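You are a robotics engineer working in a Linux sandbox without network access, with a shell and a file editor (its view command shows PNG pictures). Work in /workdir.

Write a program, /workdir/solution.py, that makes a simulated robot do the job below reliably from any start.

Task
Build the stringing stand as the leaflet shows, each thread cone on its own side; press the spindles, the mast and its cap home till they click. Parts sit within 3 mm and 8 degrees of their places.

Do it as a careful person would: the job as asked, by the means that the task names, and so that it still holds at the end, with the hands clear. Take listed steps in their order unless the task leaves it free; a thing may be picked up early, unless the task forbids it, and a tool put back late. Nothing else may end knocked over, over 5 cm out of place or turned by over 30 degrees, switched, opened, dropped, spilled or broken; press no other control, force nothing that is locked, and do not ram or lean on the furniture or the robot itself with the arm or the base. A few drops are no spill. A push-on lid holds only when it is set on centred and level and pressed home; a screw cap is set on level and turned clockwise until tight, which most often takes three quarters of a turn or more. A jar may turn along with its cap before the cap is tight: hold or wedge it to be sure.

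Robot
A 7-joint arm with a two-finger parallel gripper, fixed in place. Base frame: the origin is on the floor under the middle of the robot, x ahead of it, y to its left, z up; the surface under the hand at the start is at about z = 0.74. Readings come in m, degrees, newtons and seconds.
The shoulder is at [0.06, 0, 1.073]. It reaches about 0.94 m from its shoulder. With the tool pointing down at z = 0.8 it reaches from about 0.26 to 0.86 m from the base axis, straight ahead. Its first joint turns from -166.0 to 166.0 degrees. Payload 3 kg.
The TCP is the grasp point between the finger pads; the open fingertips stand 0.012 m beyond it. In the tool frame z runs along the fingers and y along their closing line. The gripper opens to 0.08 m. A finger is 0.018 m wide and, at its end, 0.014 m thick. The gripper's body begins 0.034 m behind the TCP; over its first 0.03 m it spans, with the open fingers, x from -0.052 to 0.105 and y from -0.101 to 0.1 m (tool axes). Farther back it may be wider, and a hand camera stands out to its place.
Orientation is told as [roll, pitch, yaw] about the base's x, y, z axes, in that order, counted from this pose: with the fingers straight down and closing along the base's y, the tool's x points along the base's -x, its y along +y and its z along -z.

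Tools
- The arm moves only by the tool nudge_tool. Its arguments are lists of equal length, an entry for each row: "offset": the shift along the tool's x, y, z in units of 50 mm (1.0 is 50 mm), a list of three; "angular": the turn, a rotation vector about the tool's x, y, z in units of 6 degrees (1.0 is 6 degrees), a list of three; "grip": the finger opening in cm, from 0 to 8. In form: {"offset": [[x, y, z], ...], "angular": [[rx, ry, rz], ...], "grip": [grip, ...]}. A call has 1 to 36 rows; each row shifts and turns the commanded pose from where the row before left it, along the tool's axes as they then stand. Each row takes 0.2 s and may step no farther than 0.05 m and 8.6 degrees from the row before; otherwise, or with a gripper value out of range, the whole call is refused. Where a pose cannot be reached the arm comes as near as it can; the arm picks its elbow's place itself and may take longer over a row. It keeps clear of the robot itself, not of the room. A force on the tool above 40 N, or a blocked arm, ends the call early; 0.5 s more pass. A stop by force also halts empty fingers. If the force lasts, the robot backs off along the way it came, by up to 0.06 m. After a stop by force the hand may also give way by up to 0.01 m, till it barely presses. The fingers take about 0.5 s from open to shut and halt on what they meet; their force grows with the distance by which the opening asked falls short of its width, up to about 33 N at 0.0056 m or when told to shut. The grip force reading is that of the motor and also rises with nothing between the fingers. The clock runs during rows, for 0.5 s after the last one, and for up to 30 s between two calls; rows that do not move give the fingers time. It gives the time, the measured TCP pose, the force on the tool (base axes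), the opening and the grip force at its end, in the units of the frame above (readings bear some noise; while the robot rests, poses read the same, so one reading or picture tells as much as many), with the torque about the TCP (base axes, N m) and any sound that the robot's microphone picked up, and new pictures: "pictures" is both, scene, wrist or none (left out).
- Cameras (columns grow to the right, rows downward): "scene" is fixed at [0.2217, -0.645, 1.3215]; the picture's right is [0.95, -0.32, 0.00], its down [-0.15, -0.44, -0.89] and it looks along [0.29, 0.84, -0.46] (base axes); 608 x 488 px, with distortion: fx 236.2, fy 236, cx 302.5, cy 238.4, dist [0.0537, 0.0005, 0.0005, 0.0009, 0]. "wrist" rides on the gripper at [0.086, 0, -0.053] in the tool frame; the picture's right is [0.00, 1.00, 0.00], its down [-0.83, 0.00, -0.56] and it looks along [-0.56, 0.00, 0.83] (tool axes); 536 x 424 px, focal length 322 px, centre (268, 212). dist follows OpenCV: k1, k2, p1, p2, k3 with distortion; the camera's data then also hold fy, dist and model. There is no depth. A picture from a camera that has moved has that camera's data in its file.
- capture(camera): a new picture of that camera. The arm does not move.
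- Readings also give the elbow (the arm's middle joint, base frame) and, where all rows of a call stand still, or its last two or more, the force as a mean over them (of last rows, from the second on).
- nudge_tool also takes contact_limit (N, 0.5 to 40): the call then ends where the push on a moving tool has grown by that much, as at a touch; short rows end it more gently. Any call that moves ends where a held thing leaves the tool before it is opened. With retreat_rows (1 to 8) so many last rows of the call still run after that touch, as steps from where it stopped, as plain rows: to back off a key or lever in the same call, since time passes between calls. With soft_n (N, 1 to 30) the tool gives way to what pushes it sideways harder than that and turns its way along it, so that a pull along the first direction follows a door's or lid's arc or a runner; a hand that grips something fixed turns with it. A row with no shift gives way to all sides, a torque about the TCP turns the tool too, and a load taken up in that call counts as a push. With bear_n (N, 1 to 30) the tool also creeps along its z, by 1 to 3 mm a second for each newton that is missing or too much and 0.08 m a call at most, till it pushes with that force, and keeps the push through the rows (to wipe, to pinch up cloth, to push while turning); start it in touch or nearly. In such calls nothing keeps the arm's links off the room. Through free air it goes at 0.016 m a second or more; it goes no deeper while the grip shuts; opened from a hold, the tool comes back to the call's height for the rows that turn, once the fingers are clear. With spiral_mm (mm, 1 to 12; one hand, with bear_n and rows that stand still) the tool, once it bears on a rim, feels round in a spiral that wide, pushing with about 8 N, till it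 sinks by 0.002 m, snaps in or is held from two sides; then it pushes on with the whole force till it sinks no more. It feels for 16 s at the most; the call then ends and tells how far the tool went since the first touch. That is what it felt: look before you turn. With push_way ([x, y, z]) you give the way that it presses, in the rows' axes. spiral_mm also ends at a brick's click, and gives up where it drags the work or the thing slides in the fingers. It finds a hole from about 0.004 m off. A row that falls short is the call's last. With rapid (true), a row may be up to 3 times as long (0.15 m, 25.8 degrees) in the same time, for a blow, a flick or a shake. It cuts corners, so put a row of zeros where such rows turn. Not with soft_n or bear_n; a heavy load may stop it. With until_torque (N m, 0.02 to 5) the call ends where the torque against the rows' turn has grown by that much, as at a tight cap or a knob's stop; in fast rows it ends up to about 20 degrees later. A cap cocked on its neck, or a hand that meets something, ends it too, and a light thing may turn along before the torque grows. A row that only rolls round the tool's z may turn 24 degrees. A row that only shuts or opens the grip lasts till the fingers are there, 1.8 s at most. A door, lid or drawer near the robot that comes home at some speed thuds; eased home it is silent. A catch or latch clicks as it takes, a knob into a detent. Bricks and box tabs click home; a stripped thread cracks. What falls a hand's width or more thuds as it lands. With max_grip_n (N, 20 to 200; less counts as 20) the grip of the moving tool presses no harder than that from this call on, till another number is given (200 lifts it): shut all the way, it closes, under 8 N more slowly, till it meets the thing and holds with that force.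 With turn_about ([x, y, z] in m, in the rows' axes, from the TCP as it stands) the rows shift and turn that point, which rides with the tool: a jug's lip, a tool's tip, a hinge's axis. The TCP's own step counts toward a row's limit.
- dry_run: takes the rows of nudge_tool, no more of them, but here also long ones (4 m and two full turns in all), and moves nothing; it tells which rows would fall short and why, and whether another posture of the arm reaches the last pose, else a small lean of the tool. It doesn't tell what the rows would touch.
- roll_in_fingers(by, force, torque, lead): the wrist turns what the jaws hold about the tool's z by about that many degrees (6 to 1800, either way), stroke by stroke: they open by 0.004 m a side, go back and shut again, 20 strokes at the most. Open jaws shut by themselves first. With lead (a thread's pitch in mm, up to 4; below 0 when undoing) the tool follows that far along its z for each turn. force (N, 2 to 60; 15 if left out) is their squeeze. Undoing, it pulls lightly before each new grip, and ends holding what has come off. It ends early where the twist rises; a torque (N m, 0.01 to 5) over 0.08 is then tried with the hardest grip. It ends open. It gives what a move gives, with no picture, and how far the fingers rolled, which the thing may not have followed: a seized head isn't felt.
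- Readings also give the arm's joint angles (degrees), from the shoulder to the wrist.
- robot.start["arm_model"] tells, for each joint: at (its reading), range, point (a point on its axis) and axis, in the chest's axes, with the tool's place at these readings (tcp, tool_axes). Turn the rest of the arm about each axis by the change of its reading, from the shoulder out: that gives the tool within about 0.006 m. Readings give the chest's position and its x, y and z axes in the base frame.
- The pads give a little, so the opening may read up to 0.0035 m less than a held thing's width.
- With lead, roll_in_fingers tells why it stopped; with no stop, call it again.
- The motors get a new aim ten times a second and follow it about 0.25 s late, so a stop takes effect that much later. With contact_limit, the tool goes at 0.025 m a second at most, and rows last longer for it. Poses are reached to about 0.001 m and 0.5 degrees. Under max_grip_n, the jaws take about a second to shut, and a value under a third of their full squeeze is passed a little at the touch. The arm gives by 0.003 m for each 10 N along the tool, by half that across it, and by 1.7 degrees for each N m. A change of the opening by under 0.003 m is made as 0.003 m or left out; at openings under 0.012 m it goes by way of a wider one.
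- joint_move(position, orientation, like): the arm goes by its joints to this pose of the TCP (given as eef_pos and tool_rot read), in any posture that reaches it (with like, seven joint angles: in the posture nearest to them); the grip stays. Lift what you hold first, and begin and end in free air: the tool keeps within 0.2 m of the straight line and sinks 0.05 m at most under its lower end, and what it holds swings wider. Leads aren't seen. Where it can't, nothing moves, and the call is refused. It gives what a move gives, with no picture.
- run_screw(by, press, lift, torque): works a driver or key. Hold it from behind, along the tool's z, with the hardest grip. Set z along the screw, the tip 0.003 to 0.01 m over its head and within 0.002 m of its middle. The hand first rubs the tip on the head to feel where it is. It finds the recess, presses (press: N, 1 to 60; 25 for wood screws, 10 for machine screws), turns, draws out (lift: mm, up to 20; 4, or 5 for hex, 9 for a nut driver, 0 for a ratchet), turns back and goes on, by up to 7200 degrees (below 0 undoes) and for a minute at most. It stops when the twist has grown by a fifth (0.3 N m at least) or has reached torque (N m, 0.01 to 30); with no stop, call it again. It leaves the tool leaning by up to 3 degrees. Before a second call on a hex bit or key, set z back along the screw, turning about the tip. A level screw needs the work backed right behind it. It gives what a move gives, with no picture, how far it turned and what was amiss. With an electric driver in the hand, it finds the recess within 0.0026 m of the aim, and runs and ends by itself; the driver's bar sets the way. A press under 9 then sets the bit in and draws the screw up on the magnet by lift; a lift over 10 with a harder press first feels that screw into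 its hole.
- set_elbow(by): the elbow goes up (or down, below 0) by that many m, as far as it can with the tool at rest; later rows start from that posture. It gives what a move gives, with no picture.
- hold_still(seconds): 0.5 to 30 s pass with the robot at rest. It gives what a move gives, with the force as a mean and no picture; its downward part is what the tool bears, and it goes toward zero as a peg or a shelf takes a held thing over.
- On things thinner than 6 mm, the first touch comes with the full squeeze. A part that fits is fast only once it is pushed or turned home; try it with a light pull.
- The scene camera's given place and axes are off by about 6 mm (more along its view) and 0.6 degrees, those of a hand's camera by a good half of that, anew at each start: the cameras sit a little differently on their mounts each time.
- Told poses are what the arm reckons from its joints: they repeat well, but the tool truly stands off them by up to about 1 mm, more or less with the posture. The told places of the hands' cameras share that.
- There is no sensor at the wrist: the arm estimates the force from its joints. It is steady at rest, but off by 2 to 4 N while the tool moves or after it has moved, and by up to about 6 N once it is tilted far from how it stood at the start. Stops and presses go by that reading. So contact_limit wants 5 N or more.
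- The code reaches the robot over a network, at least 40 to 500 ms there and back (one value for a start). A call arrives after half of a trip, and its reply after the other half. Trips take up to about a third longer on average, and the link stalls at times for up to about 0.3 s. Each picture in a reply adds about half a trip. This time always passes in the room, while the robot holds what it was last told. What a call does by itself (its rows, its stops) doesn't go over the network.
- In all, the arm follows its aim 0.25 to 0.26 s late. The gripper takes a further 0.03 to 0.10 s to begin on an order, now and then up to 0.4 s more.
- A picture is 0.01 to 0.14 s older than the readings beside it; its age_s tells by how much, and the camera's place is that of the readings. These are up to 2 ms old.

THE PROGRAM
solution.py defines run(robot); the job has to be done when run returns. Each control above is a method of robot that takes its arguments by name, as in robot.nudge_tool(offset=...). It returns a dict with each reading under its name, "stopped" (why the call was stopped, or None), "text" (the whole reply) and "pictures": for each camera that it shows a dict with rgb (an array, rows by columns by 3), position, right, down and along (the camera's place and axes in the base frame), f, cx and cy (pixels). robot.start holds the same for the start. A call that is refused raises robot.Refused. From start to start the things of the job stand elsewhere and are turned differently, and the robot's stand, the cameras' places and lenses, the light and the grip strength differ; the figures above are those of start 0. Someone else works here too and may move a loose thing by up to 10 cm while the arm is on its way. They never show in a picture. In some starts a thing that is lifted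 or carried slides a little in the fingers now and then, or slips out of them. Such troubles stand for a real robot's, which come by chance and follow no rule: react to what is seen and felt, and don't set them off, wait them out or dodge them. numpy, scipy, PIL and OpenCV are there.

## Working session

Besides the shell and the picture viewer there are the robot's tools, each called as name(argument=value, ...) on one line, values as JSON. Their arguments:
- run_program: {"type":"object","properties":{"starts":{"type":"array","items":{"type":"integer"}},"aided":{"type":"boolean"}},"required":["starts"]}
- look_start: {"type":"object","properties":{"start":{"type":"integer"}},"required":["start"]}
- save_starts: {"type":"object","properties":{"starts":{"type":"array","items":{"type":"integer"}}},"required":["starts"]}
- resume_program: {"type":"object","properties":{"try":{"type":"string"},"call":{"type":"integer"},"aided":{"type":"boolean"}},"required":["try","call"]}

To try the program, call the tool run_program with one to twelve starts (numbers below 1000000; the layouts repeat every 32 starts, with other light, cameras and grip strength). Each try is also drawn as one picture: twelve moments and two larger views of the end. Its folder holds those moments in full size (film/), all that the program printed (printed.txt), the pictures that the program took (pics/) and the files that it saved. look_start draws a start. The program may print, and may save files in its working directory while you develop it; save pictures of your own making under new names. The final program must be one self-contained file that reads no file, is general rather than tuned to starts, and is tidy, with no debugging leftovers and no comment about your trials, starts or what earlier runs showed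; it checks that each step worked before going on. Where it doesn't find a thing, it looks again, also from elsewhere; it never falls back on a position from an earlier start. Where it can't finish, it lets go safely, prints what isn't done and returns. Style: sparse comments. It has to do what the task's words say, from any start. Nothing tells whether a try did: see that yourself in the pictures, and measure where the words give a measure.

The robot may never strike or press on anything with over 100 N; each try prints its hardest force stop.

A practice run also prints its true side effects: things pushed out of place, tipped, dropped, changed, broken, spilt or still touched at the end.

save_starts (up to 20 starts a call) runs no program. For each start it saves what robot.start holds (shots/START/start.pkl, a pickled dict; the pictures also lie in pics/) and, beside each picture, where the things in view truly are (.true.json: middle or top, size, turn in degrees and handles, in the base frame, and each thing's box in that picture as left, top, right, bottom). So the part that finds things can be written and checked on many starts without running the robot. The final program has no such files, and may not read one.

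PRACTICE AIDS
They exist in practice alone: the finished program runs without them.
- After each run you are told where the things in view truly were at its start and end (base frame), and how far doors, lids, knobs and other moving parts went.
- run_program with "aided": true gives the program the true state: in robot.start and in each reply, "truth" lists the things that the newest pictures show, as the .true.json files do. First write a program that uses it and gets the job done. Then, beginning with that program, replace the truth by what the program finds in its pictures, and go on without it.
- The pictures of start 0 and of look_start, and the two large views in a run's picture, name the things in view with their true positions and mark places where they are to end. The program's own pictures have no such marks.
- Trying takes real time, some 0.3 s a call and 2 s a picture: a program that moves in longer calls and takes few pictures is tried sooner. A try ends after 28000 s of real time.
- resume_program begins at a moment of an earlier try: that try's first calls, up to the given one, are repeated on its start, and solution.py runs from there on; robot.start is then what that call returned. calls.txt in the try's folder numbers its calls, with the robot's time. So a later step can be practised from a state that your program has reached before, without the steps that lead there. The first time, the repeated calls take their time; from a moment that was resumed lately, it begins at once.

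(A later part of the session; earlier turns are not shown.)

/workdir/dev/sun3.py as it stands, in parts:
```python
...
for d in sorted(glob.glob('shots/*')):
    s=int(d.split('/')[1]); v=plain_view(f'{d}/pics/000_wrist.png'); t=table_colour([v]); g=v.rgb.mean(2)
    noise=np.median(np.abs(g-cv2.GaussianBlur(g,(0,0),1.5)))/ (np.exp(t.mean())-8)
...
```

run_program(starts=[164,165,166,167,168,169,170,171,172,173,174,175])

```text
start 164: the program ran to its end; ended at 2605 s after 940 calls; force stops 3, the hardest at 40 N; side effects: none; picture: runs/040_start164/film.png
truly, at the start (base frame, m): stringing stand base middle [0.605, 0.004, 0.753], turned -85.0 degrees; cone seat middle [0.517, 0.175, 0.751], turned -15.0 degrees; lime thread cone middle [0.701, 0.188, 0.798], turned 26.0 degrees; cone seat middle [0.769, 0.437, 0.751], turned -54.0 degrees; violet thread cone middle [0.484, 0.32, 0.798], turned 99.0 degrees; thread guide arm middle [0.476, -0.014, 0.746], turned 107.0 degrees; small bead cup middle [0.534, 0.438, 0.753], turned 44.0 degrees; cone spindle middle [0.581, -0.222, 0.803], turned -107.0 degrees; cone spindle middle [0.565, -0.275, 0.803], turned -107.0 degrees; square mast middle [0.548, -0.327, 0.85], turned -107.0 degrees; mast cap middle [0.679, -0.272, 0.75], turned -156.0 degrees; spindle block middle [0.565, -0.275, 0.754], turned -107.0 degrees
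truly, at the end (base frame, m): stringing stand base middle [0.605, 0.004, 0.753], turned -85.0 degrees; cone seat middle [0.618, 0.076, 0.777], turned -64.0 degrees; lime thread cone middle [0.617, 0.075, 0.835], turned 14.0 degrees; cone seat middle [0.632, -0.064, 0.777], turned 97.0 degrees; violet thread cone middle [0.633, -0.064, 0.835], turned 25.0 degrees; thread guide arm middle [0.475, -0.041, 0.751], turned 115.0 degrees; small bead cup middle [0.534, 0.438, 0.753], turned 44.0 degrees; square mast middle [0.625, 0.006, 0.849], turned -85.0 degrees; mast cap middle [0.679, -0.272, 0.75], turned -156.0 degrees; spindle block middle [0.565, -0.275, 0.754], turned -107.0 degrees
Stopped: the hand can't get at it
Not done: guide arm (the hand can't get at it)
Not done: mast cap (not begun)
Not done: bead cup (not begun)

start 165: the program ran to its end; ended at 512 s after 258 calls; force stops 0; side effects: none; picture: runs/040_start165/film.png
truly, at the start (base frame, m): stringing stand base middle [0.667, -0.155, 0.753], turned 84.0 degrees; cone seat middle [0.439, -0.192, 0.751], turned 85.0 degrees; lime thread cone middle [0.637, 0.275, 0.798], turned -29.0 degrees; cone seat middle [0.532, 0.025, 0.751], turned -81.0 degrees; violet thread cone middle [0.76, 0.159, 0.798], turned -113.0 degrees; thread guide arm middle [0.573, -0.37, 0.746], turned 168.0 degrees; small bead cup middle [0.538, 0.15, 0.753], turned 149.0 degrees; cone spindle middle [0.727, -0.33, 0.803], turned -94.0 degrees; cone spindle middle [0.724, -0.385, 0.803], turned -94.0 degrees; square mast middle [0.72, -0.44, 0.85], turned -94.0 degrees; mast cap middle [0.553, -0.072, 0.75], turned -175.0 degrees
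truly, at the end (base frame, m): stringing stand base middle [0.667, -0.155, 0.753], turned 84.0 degrees; cone seat middle [0.639, -0.222, 0.777], turned 80.0 degrees; lime thread cone middle [0.64, -0.223, 0.835], turned -74.0 degrees; cone seat middle [0.655, -0.083, 0.777], turned -32.0 degrees; violet thread cone middle [0.656, -0.083, 0.835], turned -152.0 degrees; thread guide arm middle [0.647, -0.152, 0.932], turned -96.0 degrees; small bead cup middle [0.701, -0.159, 0.761], turned -140.0 degrees; square mast middle [0.647, -0.152, 0.849], turned 174.0 degrees; mast cap middle [0.647, -0.152, 0.948], turned 142.0 degrees
The stand is built.

start 166: the program ran to its end; ended at 598 s after 274 calls; force stops 0; side effects: none; picture: runs/040_start166/film.png
truly, at the start (base frame, m): stringing stand base middle [0.533, 0.406, 0.753], turned -49.0 degrees; cone seat middle [0.425, 0.724, 0.751], turned 169.0 degrees; lime thread cone middle [0.244, 0.604, 0.798], turned 154.0 degrees; cone seat middle [0.384, 0.629, 0.751], turned -28.0 degrees; violet thread cone middle [0.627, 0.5, 0.798], turned -1.0 degrees; thread guide arm middle [0.787, 0.41, 0.746], turned -31.0 degrees; small bead cup middle [0.361, 0.265, 0.753], turned 49.0 degrees; cone spindle middle [0.744, 0.289, 0.803], turned -47.0 degrees; cone spindle middle [0.781, 0.249, 0.803], turned -47.0 degrees; square mast middle [0.818, 0.208, 0.85], turned -47.0 degrees; mast cap middle [0.524, 0.244, 0.75], turned -26.0 degrees
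truly, at the end (base frame, m): stringing stand base middle [0.533, 0.406, 0.753], turned -49.0 degrees; lime thread cone middle [0.502, 0.473, 0.835], turned 128.0 degrees; violet thread cone middle [0.594, 0.366, 0.835], turned -74.0 degrees; thread guide arm middle [0.548, 0.419, 0.932], turned -49.0 degrees; small bead cup middle [0.507, 0.383, 0.761], turned -41.0 degrees; square mast middle [0.548, 0.419, 0.849], turned -139.0 degrees; mast cap middle [0.548, 0.419, 0.948], turned 76.0 degrees
The stand is built.

start 167: the program ran to its end; ended at 590 s after 271 calls; force stops 0; side effects: none; picture: runs/040_start167/film.png
truly, at the start (base frame, m): stringing stand base middle [0.58, 0.368, 0.753], turned -45.0 degrees; cone seat middle [0.526, 0.207, 0.751], turned -126.0 degrees; lime thread cone middle [0.336, 0.395, 0.798], turned -8.0 degrees; cone seat middle [0.392, 0.305, 0.751], turned -118.0 degrees; violet thread cone middle [0.359, 0.538, 0.798], turned -134.0 degrees; thread guide arm middle [0.648, 0.156, 0.746], turned -114.0 degrees; small bead cup middle [0.199, 0.569, 0.753], turned 86.0 degrees; cone spindle middle [0.796, 0.272, 0.803], turned -17.0 degrees; cone spindle middle [0.849, 0.256, 0.803], turned -17.0 degrees; square mast middle [0.901, 0.24, 0.85], turned -17.0 degrees; mast cap middle [0.669, 0.517, 0.75], turned -4.0 degrees
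truly, at the end (base frame, m): stringing stand base middle [0.58, 0.368, 0.753], turned -45.0 degrees; cone seat middle [0.544, 0.431, 0.777], turned -97.0 degrees; lime thread cone middle [0.545, 0.431, 0.835], turned -22.0 degrees; violet thread cone middle [0.643, 0.332, 0.835], turned 171.0 degrees; thread guide arm middle [0.595, 0.382, 0.932], turned -45.0 degrees; small bead cup middle [0.555, 0.343, 0.761], turned -22.0 degrees; square mast middle [0.594, 0.382, 0.849], turned -45.0 degrees; mast cap middle [0.594, 0.382, 0.948], turned -105.0 degrees
The stand is built.

start 168: the program ran to its end; ended at 542 s after 263 calls; force stops 0; side effects: none; picture: runs/040_start168/film.png
truly, at the start (base frame, m): stringing stand base middle [0.651, -0.092, 0.753], turned -102.0 degrees; cone seat middle [0.727, 0.094, 0.751], turned 26.0 degrees; lime thread cone middle [0.63, 0.172, 0.798], turned -178.0 degrees; cone seat middle [0.699, 0.313, 0.751], turned -41.0 degrees; violet thread cone middle [0.429, 0.061, 0.798], turned 0.0 degrees; thread guide arm middle [0.431, -0.108, 0.746], turned -54.0 degrees; small bead cup middle [0.48, 0.269, 0.753], turned -180.0 degrees; cone spindle middle [0.733, -0.278, 0.803], turned -86.0 degrees; cone spindle middle [0.737, -0.333, 0.803], turned -86.0 degrees; square mast middle [0.741, -0.388, 0.85], turned -86.0 degrees; mast cap middle [0.53, -0.047, 0.75], turned 11.0 degrees
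truly, at the end (base frame, m): stringing stand base middle [0.651, -0.092, 0.753], turned -102.0 degrees; cone seat middle [0.686, -0.028, 0.777], turned 22.0 degrees; lime thread cone middle [0.687, -0.028, 0.835], turned 170.0 degrees; cone seat middle [0.656, -0.164, 0.777], turned -106.0 degrees; violet thread cone middle [0.656, -0.165, 0.835], turned -2.0 degrees; thread guide arm middle [0.671, -0.096, 0.932], turned 77.0 degrees; small bead cup middle [0.618, -0.085, 0.761], turned 42.0 degrees; square mast middle [0.671, -0.096, 0.849], turned 167.0 degrees; mast cap middle [0.671, -0.096, 0.948], turned 68.0 degrees
The stand is built.

start 169: the program ran to its end; ended at 514 s after 249 calls; force stops 0; side effects: none; picture: runs/040_start169/film.png
truly, at the start (base frame, m): stringing stand base middle [0.687, 0.204, 0.753], turned 68.0 degrees; cone seat middle [0.494, 0.137, 0.751], turned 148.0 degrees; lime thread cone middle [0.647, 0.418, 0.798], turned -88.0 degrees; cone seat middle [0.7, 0.569, 0.751], turned -47.0 degrees; violet thread cone middle [0.502, 0.372, 0.798], turned -79.0 degrees; thread guide arm middle [0.52, -0.042, 0.746], turned -52.0 degrees; small bead cup middle [0.514, 0.515, 0.753], turned -24.0 degrees; cone spindle middle [0.679, -0.057, 0.803], turned -89.0 degrees; cone spindle middle [0.68, -0.112, 0.803], turned -89.0 degrees; square mast middle [0.681, -0.167, 0.85], turned -89.0 degrees; mast cap middle [0.813, -0.089, 0.75], turned 23.0 degrees; spindle block middle [0.68, -0.112, 0.754], turned -89.0 degrees
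truly, at the end (base frame, m): stringing stand base middle [0.687, 0.204, 0.753], turned 68.0 degrees; lime thread cone middle [0.641, 0.148, 0.835], turned -139.0 degrees; cone seat middle [0.694, 0.277, 0.777], turned -149.0 degrees; violet thread cone middle [0.695, 0.278, 0.835], turned -84.0 degrees; thread guide arm middle [0.668, 0.211, 0.932], turned 68.0 degrees; small bead cup middle [0.72, 0.191, 0.761], turned 15.0 degrees; square mast middle [0.668, 0.212, 0.849], turned -22.0 degrees; mast cap middle [0.668, 0.212, 0.948], turned 169.0 degrees; stringing stand leaflet middle [0.944, 0.172, 0.873], turned -99.0 degrees
The stand is built.

start 170: the program ran to its end; ended at 555 s after 248 calls; force stops 0; side effects: none; picture: runs/040_start170/film.png
truly, at the start (base frame, m): stringing stand base middle [0.503, -0.446, 0.753], turned -126.0 degrees; cone seat middle [0.27, -0.366, 0.751], turned -122.0 degrees; lime thread cone middle [0.523, -0.148, 0.798], turned -72.0 degrees; cone seat middle [0.596, -0.257, 0.751], turned -156.0 degrees; violet thread cone middle [0.417, -0.261, 0.798], turned 173.0 degrees; thread guide arm middle [0.194, -0.593, 0.746], turned -124.0 degrees; small bead cup middle [0.724, -0.467, 0.753], turned -168.0 degrees; cone spindle middle [0.354, -0.611, 0.803], turned -136.0 degrees; cone spindle middle [0.314, -0.648, 0.803], turned -136.0 degrees; square mast middle [0.274, -0.686, 0.85], turned -136.0 degrees; mast cap middle [0.434, -0.627, 0.75], turned 156.0 degrees; spindle block middle [0.314, -0.648, 0.754], turned -136.0 degrees
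truly, at the end (base frame, m): stringing stand base middle [0.503, -0.446, 0.753], turned -126.0 degrees; lime thread cone middle [0.561, -0.402, 0.835], turned -93.0 degrees; violet thread cone middle [0.478, -0.514, 0.835], turned 128.0 degrees; thread guide arm middle [0.519, -0.459, 0.932], turned 54.0 degrees; small bead cup middle [0.476, -0.426, 0.761], turned -100.0 degrees; square mast middle [0.519, -0.458, 0.849], turned -127.0 degrees; mast cap middle [0.519, -0.458, 0.948], turned 26.0 degrees; stringing stand leaflet middle [0.539, -0.725, 0.873], turned -133.0 degrees
The stand is built.

start 171: the program ran to its end; ended at 511 s after 254 calls; force stops 0; side effects: none; picture: runs/040_start171/film.png
truly, at the start (base frame, m): stringing stand base middle [0.455, -0.127, 0.753], turned 169.0 degrees; cone seat middle [0.615, 0.058, 0.751], turned -63.0 degrees; lime thread cone middle [0.597, 0.195, 0.798], turned 86.0 degrees; cone seat middle [0.459, 0.042, 0.751], turned 167.0 degrees; violet thread cone middle [0.545, 0.33, 0.798], turned 36.0 degrees; thread guide arm middle [0.629, -0.357, 0.746], turned -87.0 degrees; small bead cup middle [0.46, 0.177, 0.753], turned 114.0 degrees; cone spindle middle [0.51, -0.264, 0.803], turned -86.0 degrees; cone spindle middle [0.514, -0.319, 0.803], turned -86.0 degrees; square mast middle [0.517, -0.373, 0.85], turned -86.0 degrees; mast cap middle [0.729, -0.05, 0.75], turned -46.0 degrees; spindle block middle [0.514, -0.319, 0.754], turned -86.0 degrees
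truly, at the end (base frame, m): stringing stand base middle [0.455, -0.127, 0.753], turned 169.0 degrees; cone seat middle [0.52, -0.161, 0.777], turned -46.0 degrees; lime thread cone middle [0.519, -0.161, 0.835], turned 23.0 degrees; cone seat middle [0.382, -0.133, 0.777], turned 120.0 degrees; violet thread cone middle [0.383, -0.133, 0.835], turned -20.0 degrees; thread guide arm middle [0.451, -0.147, 0.932], turned -11.0 degrees; small bead cup middle [0.462, -0.093, 0.761], turned 149.0 degrees; square mast middle [0.451, -0.147, 0.849], turned -102.0 degrees; mast cap middle [0.451, -0.147, 0.948], turned -63.0 degrees; spindle block middle [0.514, -0.319, 0.754], turned -86.0 degrees
The stand is built.

start 172: the program ran to its end; ended at 499 s after 258 calls; force stops 0; side effects: none; picture: runs/040_start172/film.png
truly, at the start (base frame, m): stringing stand base middle [0.451, 0.238, 0.753], turned -140.0 degrees; cone seat middle [0.218, 0.482, 0.751], turned 145.0 degrees; lime thread cone middle [0.405, 0.459, 0.798], turned -69.0 degrees; cone seat middle [0.287, 0.584, 0.751], turned -118.0 degrees; violet thread cone middle [0.543, 0.535, 0.798], turned -124.0 degrees; thread guide arm middle [0.671, 0.192, 0.746], turned 165.0 degrees; small bead cup middle [0.389, 0.607, 0.753], turned -9.0 degrees; cone spindle middle [0.728, 0.297, 0.803], turned -13.0 degrees; cone spindle middle [0.782, 0.284, 0.803], turned -13.0 degrees; square mast middle [0.836, 0.272, 0.85], turned -13.0 degrees; mast cap middle [0.333, 0.401, 0.75], turned 146.0 degrees
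truly, at the end (base frame, m): stringing stand base middle [0.451, 0.238, 0.753], turned -140.0 degrees; lime thread cone middle [0.517, 0.268, 0.835], turned -92.0 degrees; violet thread cone middle [0.411, 0.179, 0.835], turned -175.0 degrees; thread guide arm middle [0.463, 0.223, 0.932], turned -140.0 degrees; small bead cup middle [0.429, 0.265, 0.761], turned -16.0 degrees; square mast middle [0.464, 0.223, 0.849], turned -140.0 degrees; mast cap middle [0.464, 0.223, 0.948], turned 113.0 degrees
The stand is built.

start 173: the program ran to its end; ended at 496 s after 265 calls; force stops 0; side effects: none; picture: runs/040_start173/film.png
truly, at the start (base frame, m): stringing stand base middle [0.618, -0.029, 0.753], turned -157.0 degrees; cone seat middle [0.396, 0.015, 0.751], turned -161.0 degrees; lime thread cone middle [0.709, 0.154, 0.798], turned -68.0 degrees; cone seat middle [0.624, 0.269, 0.751], turned -55.0 degrees; violet thread cone middle [0.743, 0.365, 0.798], turned 77.0 degrees; thread guide arm middle [0.612, -0.256, 0.746], turned -86.0 degrees; small bead cup middle [0.467, 0.343, 0.753], turned -162.0 degrees; cone spindle middle [0.758, -0.194, 0.803], turned -95.0 degrees; cone spindle middle [0.754, -0.248, 0.803], turned -95.0 degrees; square mast middle [0.749, -0.303, 0.85], turned -95.0 degrees; mast cap middle [0.422, -0.177, 0.75], turned 8.0 degrees
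truly, at the end (base frame, m): stringing stand base middle [0.618, -0.029, 0.753], turned -157.0 degrees; cone seat middle [0.561, -0.075, 0.777], turned -166.0 degrees; lime thread cone middle [0.69, -0.019, 0.835], turned -84.0 degrees; cone seat middle [0.689, -0.019, 0.777], turned -94.0 degrees; violet thread cone middle [0.561, -0.074, 0.835], turned -43.0 degrees; thread guide arm middle [0.625, -0.047, 0.932], turned 23.0 degrees; small bead cup middle [0.604, 0.003, 0.761], turned 8.0 degrees; square mast middle [0.626, -0.047, 0.849], turned -157.0 degrees; mast cap middle [0.626, -0.047, 0.948], turned 41.0 degrees
The stand is built.

start 174: the program ran to its end; ended at 550 s after 242 calls; force stops 0; side effects: none; picture: runs/040_start174/film.png
truly, at the start (base frame, m): stringing stand base middle [0.275, -0.398, 0.753], turned 61.0 degrees; cone seat middle [0.467, -0.199, 0.751], turned 68.0 degrees; lime thread cone middle [0.632, -0.445, 0.799], turned -131.0 degrees; cone seat middle [0.552, -0.301, 0.751], turned 57.0 degrees; violet thread cone middle [0.463, -0.584, 0.798], turned -83.0 degrees; thread guide arm middle [0.538, -0.496, 0.746], turned 119.0 degrees; small bead cup middle [0.742, -0.282, 0.753], turned -13.0 degrees; cone spindle middle [0.313, -0.685, 0.803], turned -147.0 degrees; cone spindle middle [0.266, -0.715, 0.803], turned -147.0 degrees; square mast middle [0.22, -0.744, 0.85], turned -147.0 degrees; mast cap middle [0.38, -0.554, 0.75], turned 141.0 degrees
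truly, at the end (base frame, m): stringing stand base middle [0.275, -0.398, 0.753], turned 61.0 degrees; lime thread cone middle [0.224, -0.45, 0.835], turned 161.0 degrees; violet thread cone middle [0.292, -0.328, 0.835], turned -136.0 degrees; thread guide arm middle [0.258, -0.388, 0.932], turned 61.0 degrees; small bead cup middle [0.306, -0.416, 0.761], turned -115.0 degrees; square mast middle [0.257, -0.389, 0.849], turned 151.0 degrees; mast cap middle [0.257, -0.389, 0.948], turned 35.0 degrees
The stand is built.

start 175: the program ran to its end; ended at 565 s after 257 calls; force stops 0; side effects: none; picture: runs/040_start175/film.png
truly, at the start (base frame, m): stringing stand base middle [0.614, 0.005, 0.753], turned -84.0 degrees; cone seat middle [0.737, -0.149, 0.751], turned 3.0 degrees; lime thread cone middle [0.717, 0.373, 0.798], turned 5.0 degrees; cone seat middle [0.573, 0.324, 0.751], turned -132.0 degrees; violet thread cone middle [0.441, -0.019, 0.798], turned 160.0 degrees; thread guide arm middle [0.575, -0.29, 0.746], turned -79.0 degrees; small bead cup middle [0.435, 0.133, 0.753], turned -136.0 degrees; cone spindle middle [0.667, -0.251, 0.803], turned -89.0 degrees; cone spindle middle [0.669, -0.306, 0.803], turned -89.0 degrees; square mast middle [0.67, -0.361, 0.85], turned -89.0 degrees; mast cap middle [0.75, -0.26, 0.75], turned -137.0 degrees
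truly, at the end (base frame, m): stringing stand base middle [0.615, 0.005, 0.753], turned -84.0 degrees; lime thread cone middle [0.628, 0.076, 0.835], turned -83.0 degrees; violet thread cone middle [0.641, -0.063, 0.835], turned 127.0 degrees; thread guide arm middle [0.635, 0.007, 0.932], turned 98.0 degrees; small bead cup middle [0.579, 0.001, 0.761], turned 115.0 degrees; square mast middle [0.634, 0.007, 0.849], turned -84.0 degrees; mast cap middle [0.634, 0.007, 0.948], turned -56.0 degrees
The stand is built.
```

View /workdir/runs/040_start164/film.png

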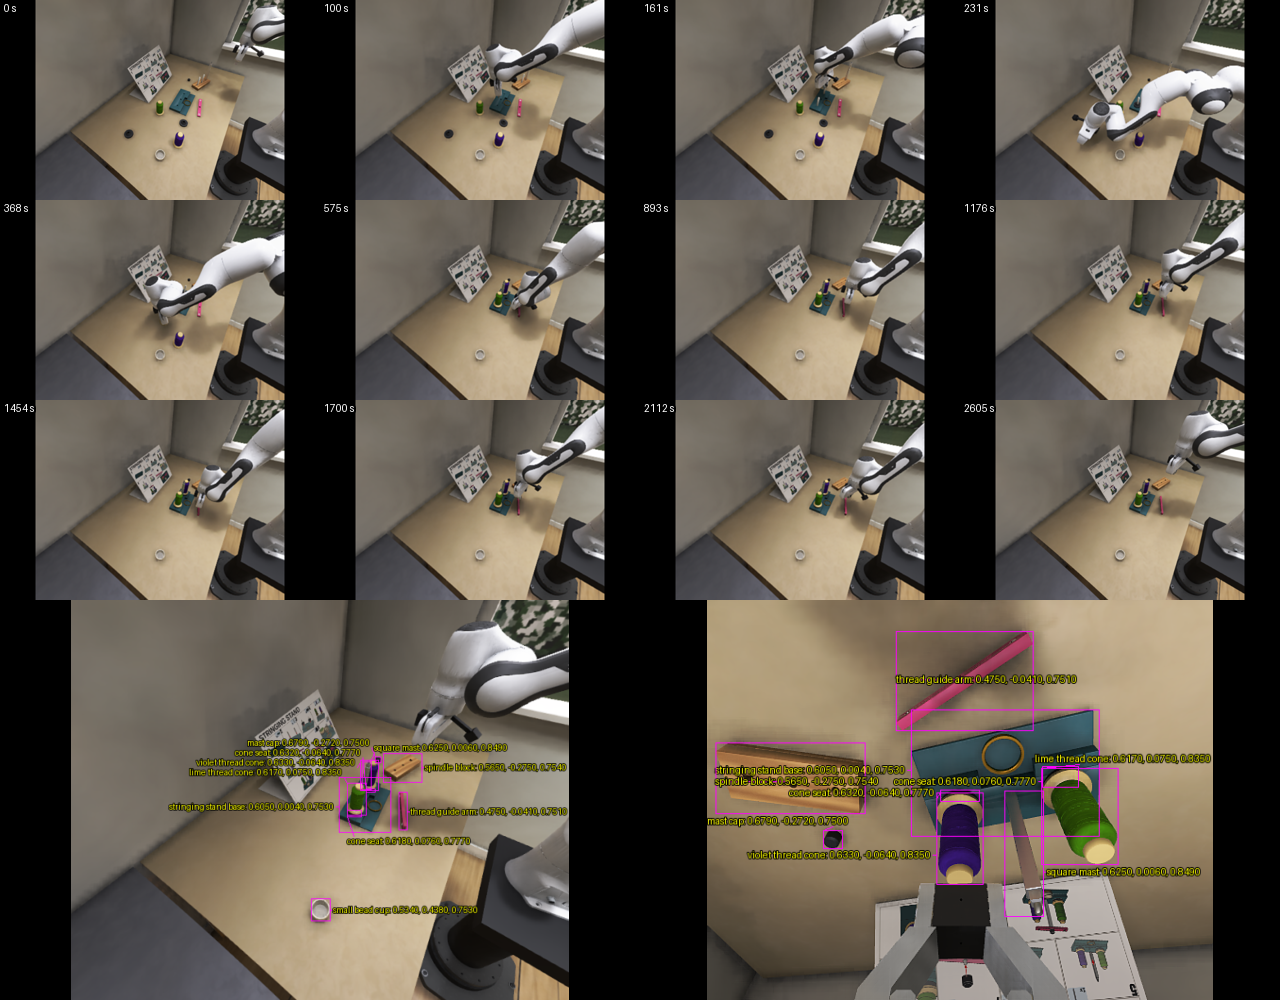

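```bash
cd /workdir; sed -n 1,3p runs/040_start164/calls.txt | cut -c1-200; grep -n -i "stop\|force" runs/040_start164/calls.txt | cut -c1-160 | head -40; cat src/60_plan.py
```

```text
1 2.6 s nudge_tool
2 2.9 s capture
3 10.4 s nudge_tool


# ---------------------------------------------------------------- choosing grips

# The width between the pads, the height of the grip, and how far the fingertips keep above the foot.
Grip = namedtuple("Grip", "width height toe")
GRIPS = {"spindle": Grip(0.013, 0.079, 0), "mast": Grip(0.0148, 0.17, 0), "seat": Grip(0.056, 0.005, 0.002),
         "lime": Grip(0.046, 0.091, 0), "violet": Grip(0.046, 0.091, 0), "arm": Grip(0.022, 0.006, 0.002),
         "cap": Grip(0.024, 0.009, 0.004), "cup": Grip(0.051, 0.02, 0.0115), "base": Grip(0.065, 0.02, 0.017)}
PITCHES = np.arange(-35, 56, 5.0)
HOVER = 0.03
SPARE = 0.012
# The tilts at which a part may be let go: it settles upright, or on its side.
LAYINGS = {"spindle": (0, 90), "mast": (0, 90), "lime": (0, 10, 95), "violet": (0, 10, 95), "seat": (0, 20, 90, 95),
           "arm": (0,), "cap": (0, 20, 90, 110), "cup": (0, 20, 76, 100)}

# A part's place on the base, how far above it the part enters, where it is let go, and whether it clicks.
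Step = namedtuple("Step", "name kind place entry drop clicks")


def on_deck(side, z):
    return frame((side * SOCKET_X, SOCKET_Y, z))


# The leaflet's steps. Seen from the cup's side, the lime cone stands on the left.
SIDES = (("lime", -1), ("violet", 1))
STEPS = ([Step(f"spindle for the {cone} cone", "spindle", on_deck(side, 0.011), 0.015, 0, True) for cone, side in SIDES]
         + [Step(f"seat for the {cone} cone", "seat", on_deck(side, DECK), 0.086, 0.043, False) for cone, side in SIDES]
         + [Step(f"{cone} cone", cone, on_deck(side, 0.037), 0.075, 0, False) for cone, side in SIDES]
         + [Step("mast", "mast", on_deck(0, 0.009), 0.017, 0, True),
            Step("guide arm", "arm", on_deck(0, 0.187), 0.021, 0, False),
            Step("mast cap", "cap", on_deck(0, 0.199), 0.009, 0, True),
            Step("bead cup", "cup", frame((0, RING_Y, 0.006)), 0.0093, 0, False)])


def stand_at(T, steps):
    return [(SHAPES["base"], T)] + [(SHAPES[step.kind], T @ step.place) for step in steps]


def tool_at(pose):
    return frame(pose[:3], orientation(pose[3], pose[4]))


def squared(kind, lines):
    """Directions in a thing's frame, turned to the nearest along which the pads can hold it."""
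    angles = azimuth(lines)
    return heading(angles - wrap(angles - 90, min(PERIOD[kind], 180)) if kind in PERIOD else angles)


def closings(kind, T, skew=4):
    """The yaws within the wrist's range at which the pads meet a thing less askew than that, and how askew."""
    ahead = bearing(T[:3, 3])
    square = azimuth(T[:3, 1]) - 90 if kind in PERIOD else azimuth(T[:3, 2]) if 3 < tilt_of(T) < 177 else ahead
    yaws = ahead + wrap(square - ahead, 6) + np.arange(-126, 217, 6)
    lines = heading(yaws + 90) @ T[:3, :3]
    askew = np.degrees(np.arccos((lines * squared(kind, lines)).sum(1).clip(-1, 1)))
    return yaws[askew < skew], askew[askew < skew]


def rise_over(shape, T, pose):
    """How far the hand rises from its grip till the fingertips are well over the thing."""
    return max(apply(T, shape.points)[:, 2].max() - pose[2], 0.008) + HOVER


def grip_point(kind):
    return np.array([0, 0.0325 * (kind == "base"), GRIPS[kind].height])


def held_by(tool, kind, T):
    """A thing's place in the tool's frame once the pads have squared and centred it, and the opening that passes it."""
    place = inverse(tool) @ T
    skew = np.cross(place[:3, :3] @ squared(kind, place[1, :3]), [0, 1, 0])
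    place = about(np.zeros(3), np.degrees(skew)) @ place
    aside = apply(place, grip_point(kind))[1]
    opening = GRIPS[kind].width + SPARE + 2 * abs(aside) + 0.02 * np.linalg.norm(skew)
    return frame((0, -aside, 0)) @ place, min(opening, 0.08)


def tip_reach(R, direction):
    """How far the fingertips stand beyond the TCP that way."""
    return np.maximum(0.012 * R[:, :, 2] @ direction, 0) + 0.0095 * np.abs(R[:, :, 0] @ direction)


def grasps(thing, yaws, pitch, offset=(0, 0, 0)):
    """The poses in which the hand closes on a thing, with the fingertips clear of its foot and of what it lies on."""
    grip, axis, R = GRIPS[thing.kind], thing.pose[:3, 2], orientation(yaws, pitch)
    point, height = apply(thing.pose, grip_point(thing.kind) + offset), grip.height + offset[2]
    end = height if axis[2] > 0 else thing.shape.high[2] - height
    underside = point[2] - 1 / max(abs(axis[2]) / end, 2 * np.hypot(*axis[:2]) / grip.width)
    points = point + np.maximum(grip.toe + tip_reach(R, -axis) - height, 0)[:, None] * axis
    points[:, 2] = np.maximum(points[:, 2], underside + 0.0015 + tip_reach(R, -UP))
    return np.column_stack([points, yaws, np.full(len(yaws), pitch)])


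def placing(held, target, yaw):
    """The pose with this yaw that brings a part, held thus in the tool's frame, to the target."""
    lean = np.arctan2(heading(yaw) @ target[:3, 2], target[2, 2])
    pitch = wrap(np.degrees(np.arctan2(held[0, 2], -held[2, 2]) + lean))
    return np.array([*(target[:3, 3] - orientation(yaw, pitch) @ held[:3, 3]), yaw, pitch])


def aligned_yaw(held, target):
    return yaw_of(target) - yaw_of(tool_at(placing(held, target, 0)) @ held)


def awkwardness(poses):
    return ((poses[:, 3] - bearing(poses) - 20) / 150) ** 2 + ((poses[:, 4] - 15) / 25) ** 2


def can_stand(held):
    """Whether a turn of the hand stands a part up that is held thus, with its foot in the camera's sight."""
    foot = held[:3, 3] - CAMERA
    return abs(placing(held, np.eye(4), 0)[4] - 3) < 61 and foot[0] < -0.05 * foot[2]


def best_placing(kind, held, target, rise, obstacles):
    """The cost and the pose in which a held part is best brought to the target."""
    if tilt_of(target) == 0 and not can_stand(held):
        return np.inf, None
    poses = np.array([placing(held, target, yaw) for yaw in closings(kind, target, 1)[0]]).reshape(-1, 5)
    poses = poses[np.abs(poses[:, 4] - 3) < 61]
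    if len(poses) == 0:
        return np.inf, None
    costs = strain(poses, rise, min(GRIPS[kind].width + SPARE, 0.08), obstacles) + awkwardness(poses)
    return costs.min(), poses[costs.argmin()]


def grip_offsets(thing, anywhere):
    """Where along a thing, and how far aside and above, the hand may also close on it."""
    offsets = [(0, 0, 0)]
    if thing.kind == "arm":
        # Next to an obstacle the hand stands aside, and one finger draws the bar in.
        offsets = lattice((0, -0.06, 0.06) if anywhere else 0, (0, -0.024, 0.024), 0)
    elif thing.kind in ("spindle", "mast") and anywhere:
        offsets = lattice(0, 0, np.linspace(0, 0.025 - GRIPS[thing.kind].height, 4))
    lifts = [0] + [0.0015] * thing.fell + [0.006, 0.01] * (thing.fell and anywhere and thing.kind in ("cap", "cup"))
    return product(offsets, lifts)


def grasp_options(thing, obstacles, anywhere=False):
    """Yields the cost and the pose of the best grasps for each pitch; anywhere, also those that only serve to move it."""
    body = hand_balls(0.08)
    body = np.vstack([body[body[:, 2] < -0.03], [*CAMERA, 0.035]])
    yaws, askew = closings(thing.kind, thing.pose, 20 if anywhere and thing.fell else 4)
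    for pitch in sorted(PITCHES, key=lambda pitch: abs(pitch - 15)) if len(yaws) else ():
        for offset, lift in grip_offsets(thing, anywhere):
            poses = raised(grasps(thing, yaws, pitch, offset), lift)
            opening = held_by(tool_at(poses[askew.argmin()]), thing.kind, thing.pose)[1]
            costs = strain(poses, rise_over(thing.shape, thing.pose, poses[0]), opening, obstacles) + awkwardness(poses)
            costs += askew + 2000 * lift + 200 * np.abs(offset[:2]).sum()
            costs[clearance(poses, body, models([thing]))[0].min(1) < 0.001] = np.inf
            towards = heading(yaws) @ thing.pose[:3, 2] > 0
            sides = [np.where(towards == way, costs, np.inf) for way in (True, False)]
            for side in [costs] if tilt_of(thing.pose) < 4 else sides:
                if side.min() < np.inf:
                    yield side.min(), poses[side.argmin()]


def best_transfer(thing, options, target, rise, obstacles):
    """Of these grasps the one from which a thing is best brought to the target, after its cost."""
    best = (np.inf, None)
    for cost, grasp in sorted(options, key=lambda option: option[0]):
        if cost < best[0]:
            cost += best_placing(thing.kind, held_by(tool_at(grasp), thing.kind, thing.pose)[0], target, rise, obstacles)[0]
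            if cost < best[0]:
                best = (cost, grasp)
    return best


def cup_reaches(base, obstacles, at_most=20):
    """Whether the hand gets at the cup's ring once the stand is built at this pose."""
    cup, step = Thing("cup", standing(0.5, 0)), STEPS[-1]
    obstacles = obstacles + stand_at(base, STEPS[:-1])
    holds = (held_by(tool_at(grasps(cup, [0], pitch)[0]), "cup", cup.pose)[0] for pitch in (-20, 55, -25, -15, -30, 50))
    return any(best_placing("cup", held, base @ step.place, step.entry + HOVER, obstacles)[0] < at_most for held in holds)


def base_slide(base, others, lasting):
    """The grasp and the end pose of the shortest slide that brings the cup's ring within reach, or None."""
    options = sorted(grasp_options(base, others), key=lambda option: option[0])[:4]
    ticks = np.arange(-0.18, 0.181, 0.02)
    changes = sorted(lattice(ticks, ticks, (0, -10, 10, -20, 20, -35, 35)), key=lambda v: np.linalg.norm(v * [1, 1, 0.002]))
    for room, (x, y, yaw) in product((0.03, 0.015), changes):
        T = standing(base.pose[0, 3] + x, base.pose[1, 3] + y, yaw_of(base.pose) + yaw)
        # The grip holds against the twist only while the base also slides along.
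        if abs(yaw) > 300 * np.hypot(x, y) or not 0.43 < radius(T[:3, 3]) < 0.66:
            continue
        if not (room_around(base.shape, T, others) > room and cup_reaches(T, lasting, 17)):
            continue
        for _, grasp in options:
            way = between(grasp, carried(grasp, T @ inverse(base.pose)), 0.01)
            held = inverse(tool_at(grasp)) @ base.pose
            if strain(way, 0.04, 0.08, others).max() < np.inf and all(
                    room_around(base.shape, tool_at(pose) @ held, others) > 0.008 for pose in way):
                return grasp, way[-1]
    return None


def drag_plan(part, others):
    """The pose in which the shut fingertips rest on a low part, and the shift that draws it into the open, or None."""
    def merit(way):
        room = room_around(part.shape, frame(way + UP * 0.004) @ part.pose, others)
        return min(room, 0.02) + 0.2 * abs(way @ part.pose[:3, 2])

    top = np.array([*part.middle[:2], apply(part.pose, part.shape.points)[:, 2].max()])
    yaws, pitches, _ = lattice(bearing(top) + np.arange(-105, 200, 15), (0, 15, -15, 28, -28), 0).T
    R = orientation(yaws, pitches)
    lowest = 0.012 * R[:, :, 2] - 0.009 * R[:, :, 0] * np.sign(pitches)[:, None]
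    ways = sorted(circle(0.03, 0, n=12), key=merit, reverse=True)[:4] if top[2] < TABLE + 0.07 else []
    for way, lead in product(ways, (0, 0.15, 0.25)):
        poses = np.column_stack([top + lead * way - lowest, yaws, pitches])
        costs = sum(strain(poses + [*way * share, 0, 0], HOVER, 0, others) for share in (0, 1)) + (pitches / 10) ** 2
        if costs.min() < np.inf:
            return poses[costs.argmin()], way
    return None


def rightable(part, obstacles):
    """Whether a lying part can be gripped so that a turn of the hand stands it up."""
    return any(can_stand(held_by(tool_at(grasp), part.kind, part.pose)[0])
               for _, grasp in grasp_options(part, obstacles, anywhere=True))


def layings(part, others, base, ahead):
    """Yields poses in which to put a part down, clear and within easy reach: upright first, then leaning, then lying."""
    obstacles = others + stand_at(base.pose, STEPS)
    spots = lattice(np.arange(0.4, 0.67, 0.04), ahead + np.arange(-24, 25, 4), 0)
    for tilt in LAYINGS[part.kind]:
        for way in (180, 135, -135, 90, -90, 0) if tilt else (0,):
            poses = [standing(*polar(*spot)[:2], spot[1] + way) @ resting(part.kind, tilt) for spot in spots]
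            rooms = [(room_around(part.shape, T, obstacles), T) for T in poses]
            rooms.sort(key=lambda spot: apart(spot[1][:3, 3], part.middle) - 10 * min(spot[0], 0.11))
            for room, T in rooms[:8 if tilt else None]:
                if room > 0.02 and (tilt < 45 or rightable(Thing(part.kind, T), others)):
                    yield T
```

```bash
cd /workdir && ls runs/040_start164/pics/*wrist.png | wc -l; ls runs/040_start164/pics/ | grep wrist.png | sed 's/_wrist.png//' | tr '\n' ' '; awk '{print $1, $2}' runs/040_start164/calls.txt | sed -n '205,300p' | tr '\n' ';'; sed -n 100,269p src/40_arm.py
```

```text
266
000 002 005 007 010 013 015 018 021 025 034 038 051 054 058 066 070 081 084 088 096 099 108 111 114 123 126 132 134 137 141 144 151 154 160 162 165 168 171 175 178 186 189 195 197 200 208 211 219 221 224 232 235 249 251 254 263 265 267 270 274 277 285 287 289 293 296 299 307 309 311 314 318 321 329 331 333 336 339 342 350 352 354 357 361 364 376 378 380 383 386 389 397 399 401 404 407 411 418 420 422 426 429 432 439 441 443 447 450 453 460 462 464 468 471 474 483 485 487 491 494 497 504 506 508 511 515 518 525 527 529 532 535 539 546 548 550 553 556 559 567 569 571 574 577 580 590 592 594 597 600 603 610 612 614 618 621 624 631 633 635 638 641 644 652 654 656 659 662 665 672 674 676 679 683 686 695 697 699 702 705 708 716 718 720 723 726 729 736 738 740 743 746 749 757 759 761 764 767 770 777 779 781 784 787 790 800 802 804 807 810 813 820 822 824 827 830 833 841 843 845 848 851 854 861 863 865 868 871 874 882 884 886 889 892 895 904 906 908 911 914 917 925 927 929 932 935 938 945 947 949 952 955 958 966 968 970 973 976 979 986 988 990 993 996 999 205 479.1;206 480.5;207 481.7;208 482.9;209 484.1;210 485.3;211 486.3;212 487.7;213 489.8;214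 490.1;215 493.1;216 493.4;217 498.6;218 501.8;219 502.1;220 505.2;221 506.2;222 507.6;223 509.2;224 511.2;225 513.3;226 517.6;227 517.9;228 521.7;229 522.0;230 527.2;231 527.5;232 539.1;233 540.3;234 540.6;235 544.6;236 545.8;237 546.1;238 551.9;239 553.1;240 553.4;241 568.0;242 571.3;243 574.8;244 577.5;245 579.1;246 582.6;247 582.9;248 586.7;249 587.0;250 592.4;251 592.7;252 604.1;253 605.3;254 605.6;255 609.7;256 611.0;257 611.2;258 617.0;259 618.2;260 618.5;261 636.5;262 639.5;263 642.8;264 645.7;265 647.3;266 650.5;267 650.8;268 654.2;269 654.5;270 659.9;271 660.1;272 669.6;273 670.9;274 671.2;275 675.3;276 676.7;277 677.0;278 682.5;279 684.0;280 684.3;281 697.0;282 700.1;283 703.6;284 706.4;285 708.0;286 711.3;287 711.6;288 715.2;289 715.5;290 720.8;291 721.1;292 728.9;293 730.1;294 730.5;295 734.6;296 735.8;297 736.1;298 741.9;299 743.1;300 743.4;
def between(a, b, step):
    """Poses from a (left out) to b, on an arc round the robot."""
    turn_step = min(350 * step, 7)
    count = int(np.ceil(max(np.linalg.norm(b[:3] - a[:3]) / step * 1.1, np.abs(b[3:] - a[3:]).sum() / turn_step, 1)))
    s = np.arange(1, count + 1)[:, None] / count
    poses = a + s * (b - a)
    s = s[:, 0]
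    poses[:, :3] = polar(radius(a) + s * (radius(b) - radius(a)), bearing(a) + s * (bearing(b) - bearing(a)), poses[:, 2])
    return poses


def raised(pose, by):
    return pose + np.array([0, 0, by, 0, 0])


def carried(pose, change):
    """A pose after a shift and a turn about the vertical."""
    return np.array([*apply(change, pose[:3]), pose[3] + yaw_of(change), pose[4]])


def strain(poses, rise, opening, obstacles):
    """What it costs to come straight down to each pose from that far above it; inf where it can't be done."""
    balls = hand_balls(opening)
    levels = np.linspace(0, rise, int(rise / 0.02) + 2)
    stack = np.vstack([raised(poses, level) for level in levels])
    ease, links = posture(stack)
    gaps, heights = clearance(stack, balls, obstacles, links)
    gaps[:, -1] = heights[:, balls[:, 2] < -0.03].min(1)
    ease, gaps = ease.reshape(len(levels), -1).min(0), gaps.reshape(len(levels), len(poses), -1).min(0)
    cost = 6 * np.exp(-ease.clip(0) / 0.3) + 12 * np.exp(-gaps.clip(0) / 0.006).sum(1)
    return np.where((ease > 0) & (gaps.min(1) > 0.0015), cost, np.inf)


def margins(points, balls, obstacles):
    """The least ease and the least gap on the way through these poses."""
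    poses = np.vstack([between(a, b, 0.015) for a, b in zip(points, points[1:])])
    ease, links = posture(poses)
    return ease.min(), clearance(poses, balls, obstacles, links)[0].min()


def plan_route(start, goal, balls, obstacles, least_height):
    """Waypoints up, across and down; the way across is drawn in or out where the reach asks for it."""
    def at(pose, r, z):
        return np.array([*polar(r, bearing(pose), z), *pose[3:]])

    def wanted(*poses):
        ease, gap = np.min([margins([pose, pose], balls, obstacles) for pose in poses], 0)
        return min(ease - 0.05, 0.5), min(gap - 0.001, 0.025)

    def fault(points, ease_wanted, gap_wanted):
        ease, gap = margins(points, balls, obstacles)
        return 2 * max(ease_wanted - ease, 0) + max(gap_wanted - gap, 0) / max(gap_wanted, 0.003)

    def exits(pose, z):
        """Ways from a pose to that height, with their faults: straight up, aslant, or first the way the hand leans."""
        own, z, aims = radius(pose), max(z, pose[2]), wanted(pose)
        aside = pose + np.array([*unit(-orientation(*pose[3:])[:2, 2]) * 0.03, 0.02, 0, 0])
        ways = []
        for r in [own] + [r for r in (0.8, 0.72, 0.64, 0.56, 0.48) if abs(r - own) > 0.03]:
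            tries = [[at(pose, own, level), at(pose, r, z)] for level in (z, (z + pose[2]) / 2, pose[2])]
            tries.append([aside, at(aside, r + radius(aside) - own, z)])
            ways.append(min(((fault([pose, *way], *aims) + 0.015 * i, abs(r - own), way) for i, way in enumerate(tries)),
                            key=lambda way: way[0]))
        return ways

    ends = np.array([start, goal])
    lowest = max(ends[:, 2].min(), (ends[:, 2] + least_height - clearance(ends, balls, [])[1].min(1)).max())
    ease, gap = wanted(start, goal)
    best = (0.8, None)
    for z in lowest + np.arange(0, 0.3, 0.04):
        downs = exits(goal, z)
        pairs = [(up[0] + down[0], up[1] + down[1], up[2], down[2]) for up in exits(start, z) for down in downs]
        for wrong, _, up, down in sorted(pairs, key=lambda pair: 2.5 * pair[0] + pair[1]):
            if wrong < best[0]:
                wrong += fault([up[1], down[1]], ease, np.clip(gap + 0.01, 0.015, 0.025))
            if wrong < best[0]:
                best = (wrong, [*up, *down[::-1], goal])
            if wrong < 0.1:
                return best[1]
    if best[1] is None:
        raise Trouble("no clear way for the arm")
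    return best[1]


# ---------------------------------------------------------------- the arm

class Arm:
    def __init__(self, robot):
        self.robot = robot
        self.state = robot.start
        self.grip = 0.08
        self.least_opening = 0.0
        self.sounds = ""

    @property
    def position(self):
        return np.array(self.state["eef_pos"], float)

    @property
    def tool(self):
        roll, pitch, yaw = self.state["tool_rot"]
        return frame(self.position, orientation(yaw, pitch, roll))

    frame = tool

    @property
    def pose(self):
        _, pitch, yaw = self.state["tool_rot"]
        joints = self.state["joint angles"]
        rough = bearing(self.position) - joints[6] - joints[4] * np.cos(np.radians(joints[5]))
        return np.array([*self.position, rough + wrap(yaw - rough), pitch])

    @property
    def opening(self):
        return self.state["gripper_width"]

    @property
    def force(self):
        return np.array(self.state["ft_force"], float)

    @property
    def twisted(self):
        return abs(self.state["joint angles"][2]) > 60

    def take(self, reply):
        self.state = reply
        self.sounds += " ".join(line for line in reply["text"].splitlines() if line.startswith("heard"))
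        if self.opening < self.least_opening:
            self.least_opening = 0.0
            raise Slipped("it slipped in the fingers")
        return reply["stopped"] is None and "out of reach" not in reply["text"]

    def follow(self, poses, **options):
        """Runs through the poses, from where the tool is measured to be. False if it stopped early."""
        for first in range(0, len(poses), 36):
            chunk = poses[first:first + 36]
            places = np.vstack([self.position, chunk[:, :3]])
            axes = np.concatenate([self.tool[None, :3, :3], orientation(chunk[:, 3], chunk[:, 4])])
            shifts = np.einsum("nji,nj->ni", axes[:-1], np.diff(places, axis=0))
            turns = Rotation.from_matrix(axes[:-1].transpose(0, 2, 1) @ axes[1:]).as_rotvec(degrees=True)
            shifts *= np.minimum(1, 0.0495 / (np.linalg.norm(shifts, axis=1, keepdims=True) + 1e-12))
            turns *= np.minimum(1, 8.5 / (np.linalg.norm(turns, axis=1, keepdims=True) + 1e-12))
            if not self.take(self.robot.nudge_tool(offset=(shifts / 0.05).tolist(), angular=(turns / 6).tolist(),
                                                   grip=[self.grip * 100] * len(chunk), **options)):
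                return False
        return True

    def move(self, *waypoints, step=0.04, **options):
        points = [self.pose, *waypoints]
        legs = [between(a, b, step) for a, b in zip(points, points[1:]) if np.abs(a - b).max() > 1e-6]
        return self.follow(np.vstack(legs), **options) if legs else True

    def shift(self, by, rows=1, **options):
        """Shifts the commanded pose, whatever load the tool is under."""
        rows = max(rows, int(np.linalg.norm(by) / 0.04) + 1)
        row = (self.tool[:3, :3].T @ by / rows / 0.05).tolist()
        return self.take(self.robot.nudge_tool(offset=[row] * rows, angular=[[0.0] * 3] * rows,
                                               grip=[self.grip * 100] * rows, **options))

    def untwist(self):
        """Brings the shoulder's joints back to their plain posture; the tool ends where it is."""
        joints, ahead = self.state["joint angles"], float(bearing(self.position))
        with suppress(self.robot.Refused):
            self.take(self.robot.joint_move(position=self.state["eef_pos"], orientation=self.state["tool_rot"],
                                            like=[ahead, 0, 0, joints[3], 0, joints[5], ahead - float(self.pose[3])]))

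        self.grip = float(np.clip(opening, 0, 0.08))
        self.shift(np.zeros(3), rows=2)
```

```bash
cd /workdir && python3 - <<'E'
import cv2, numpy as np
ids=[221,224,232,235,249,251,263,265,285,287,307,309,329,350,376,397,418,439,460,483]
ims=[]
for i in ids:
    im=cv2.resize(cv2.imread(f'runs/040_start164/pics/{i:03d}_wrist.png'),None,fx=.58,fy=.58); cv2.putText(im,str(i),(5,20),0,0.7,(0,0,255),2); ims.append(im)
cv2.imwrite('tmp/a.png',np.vstack([np.hstack(ims[i:i+5]) for i in range(0,20,5)]))
E
```

```text
(no output)
```

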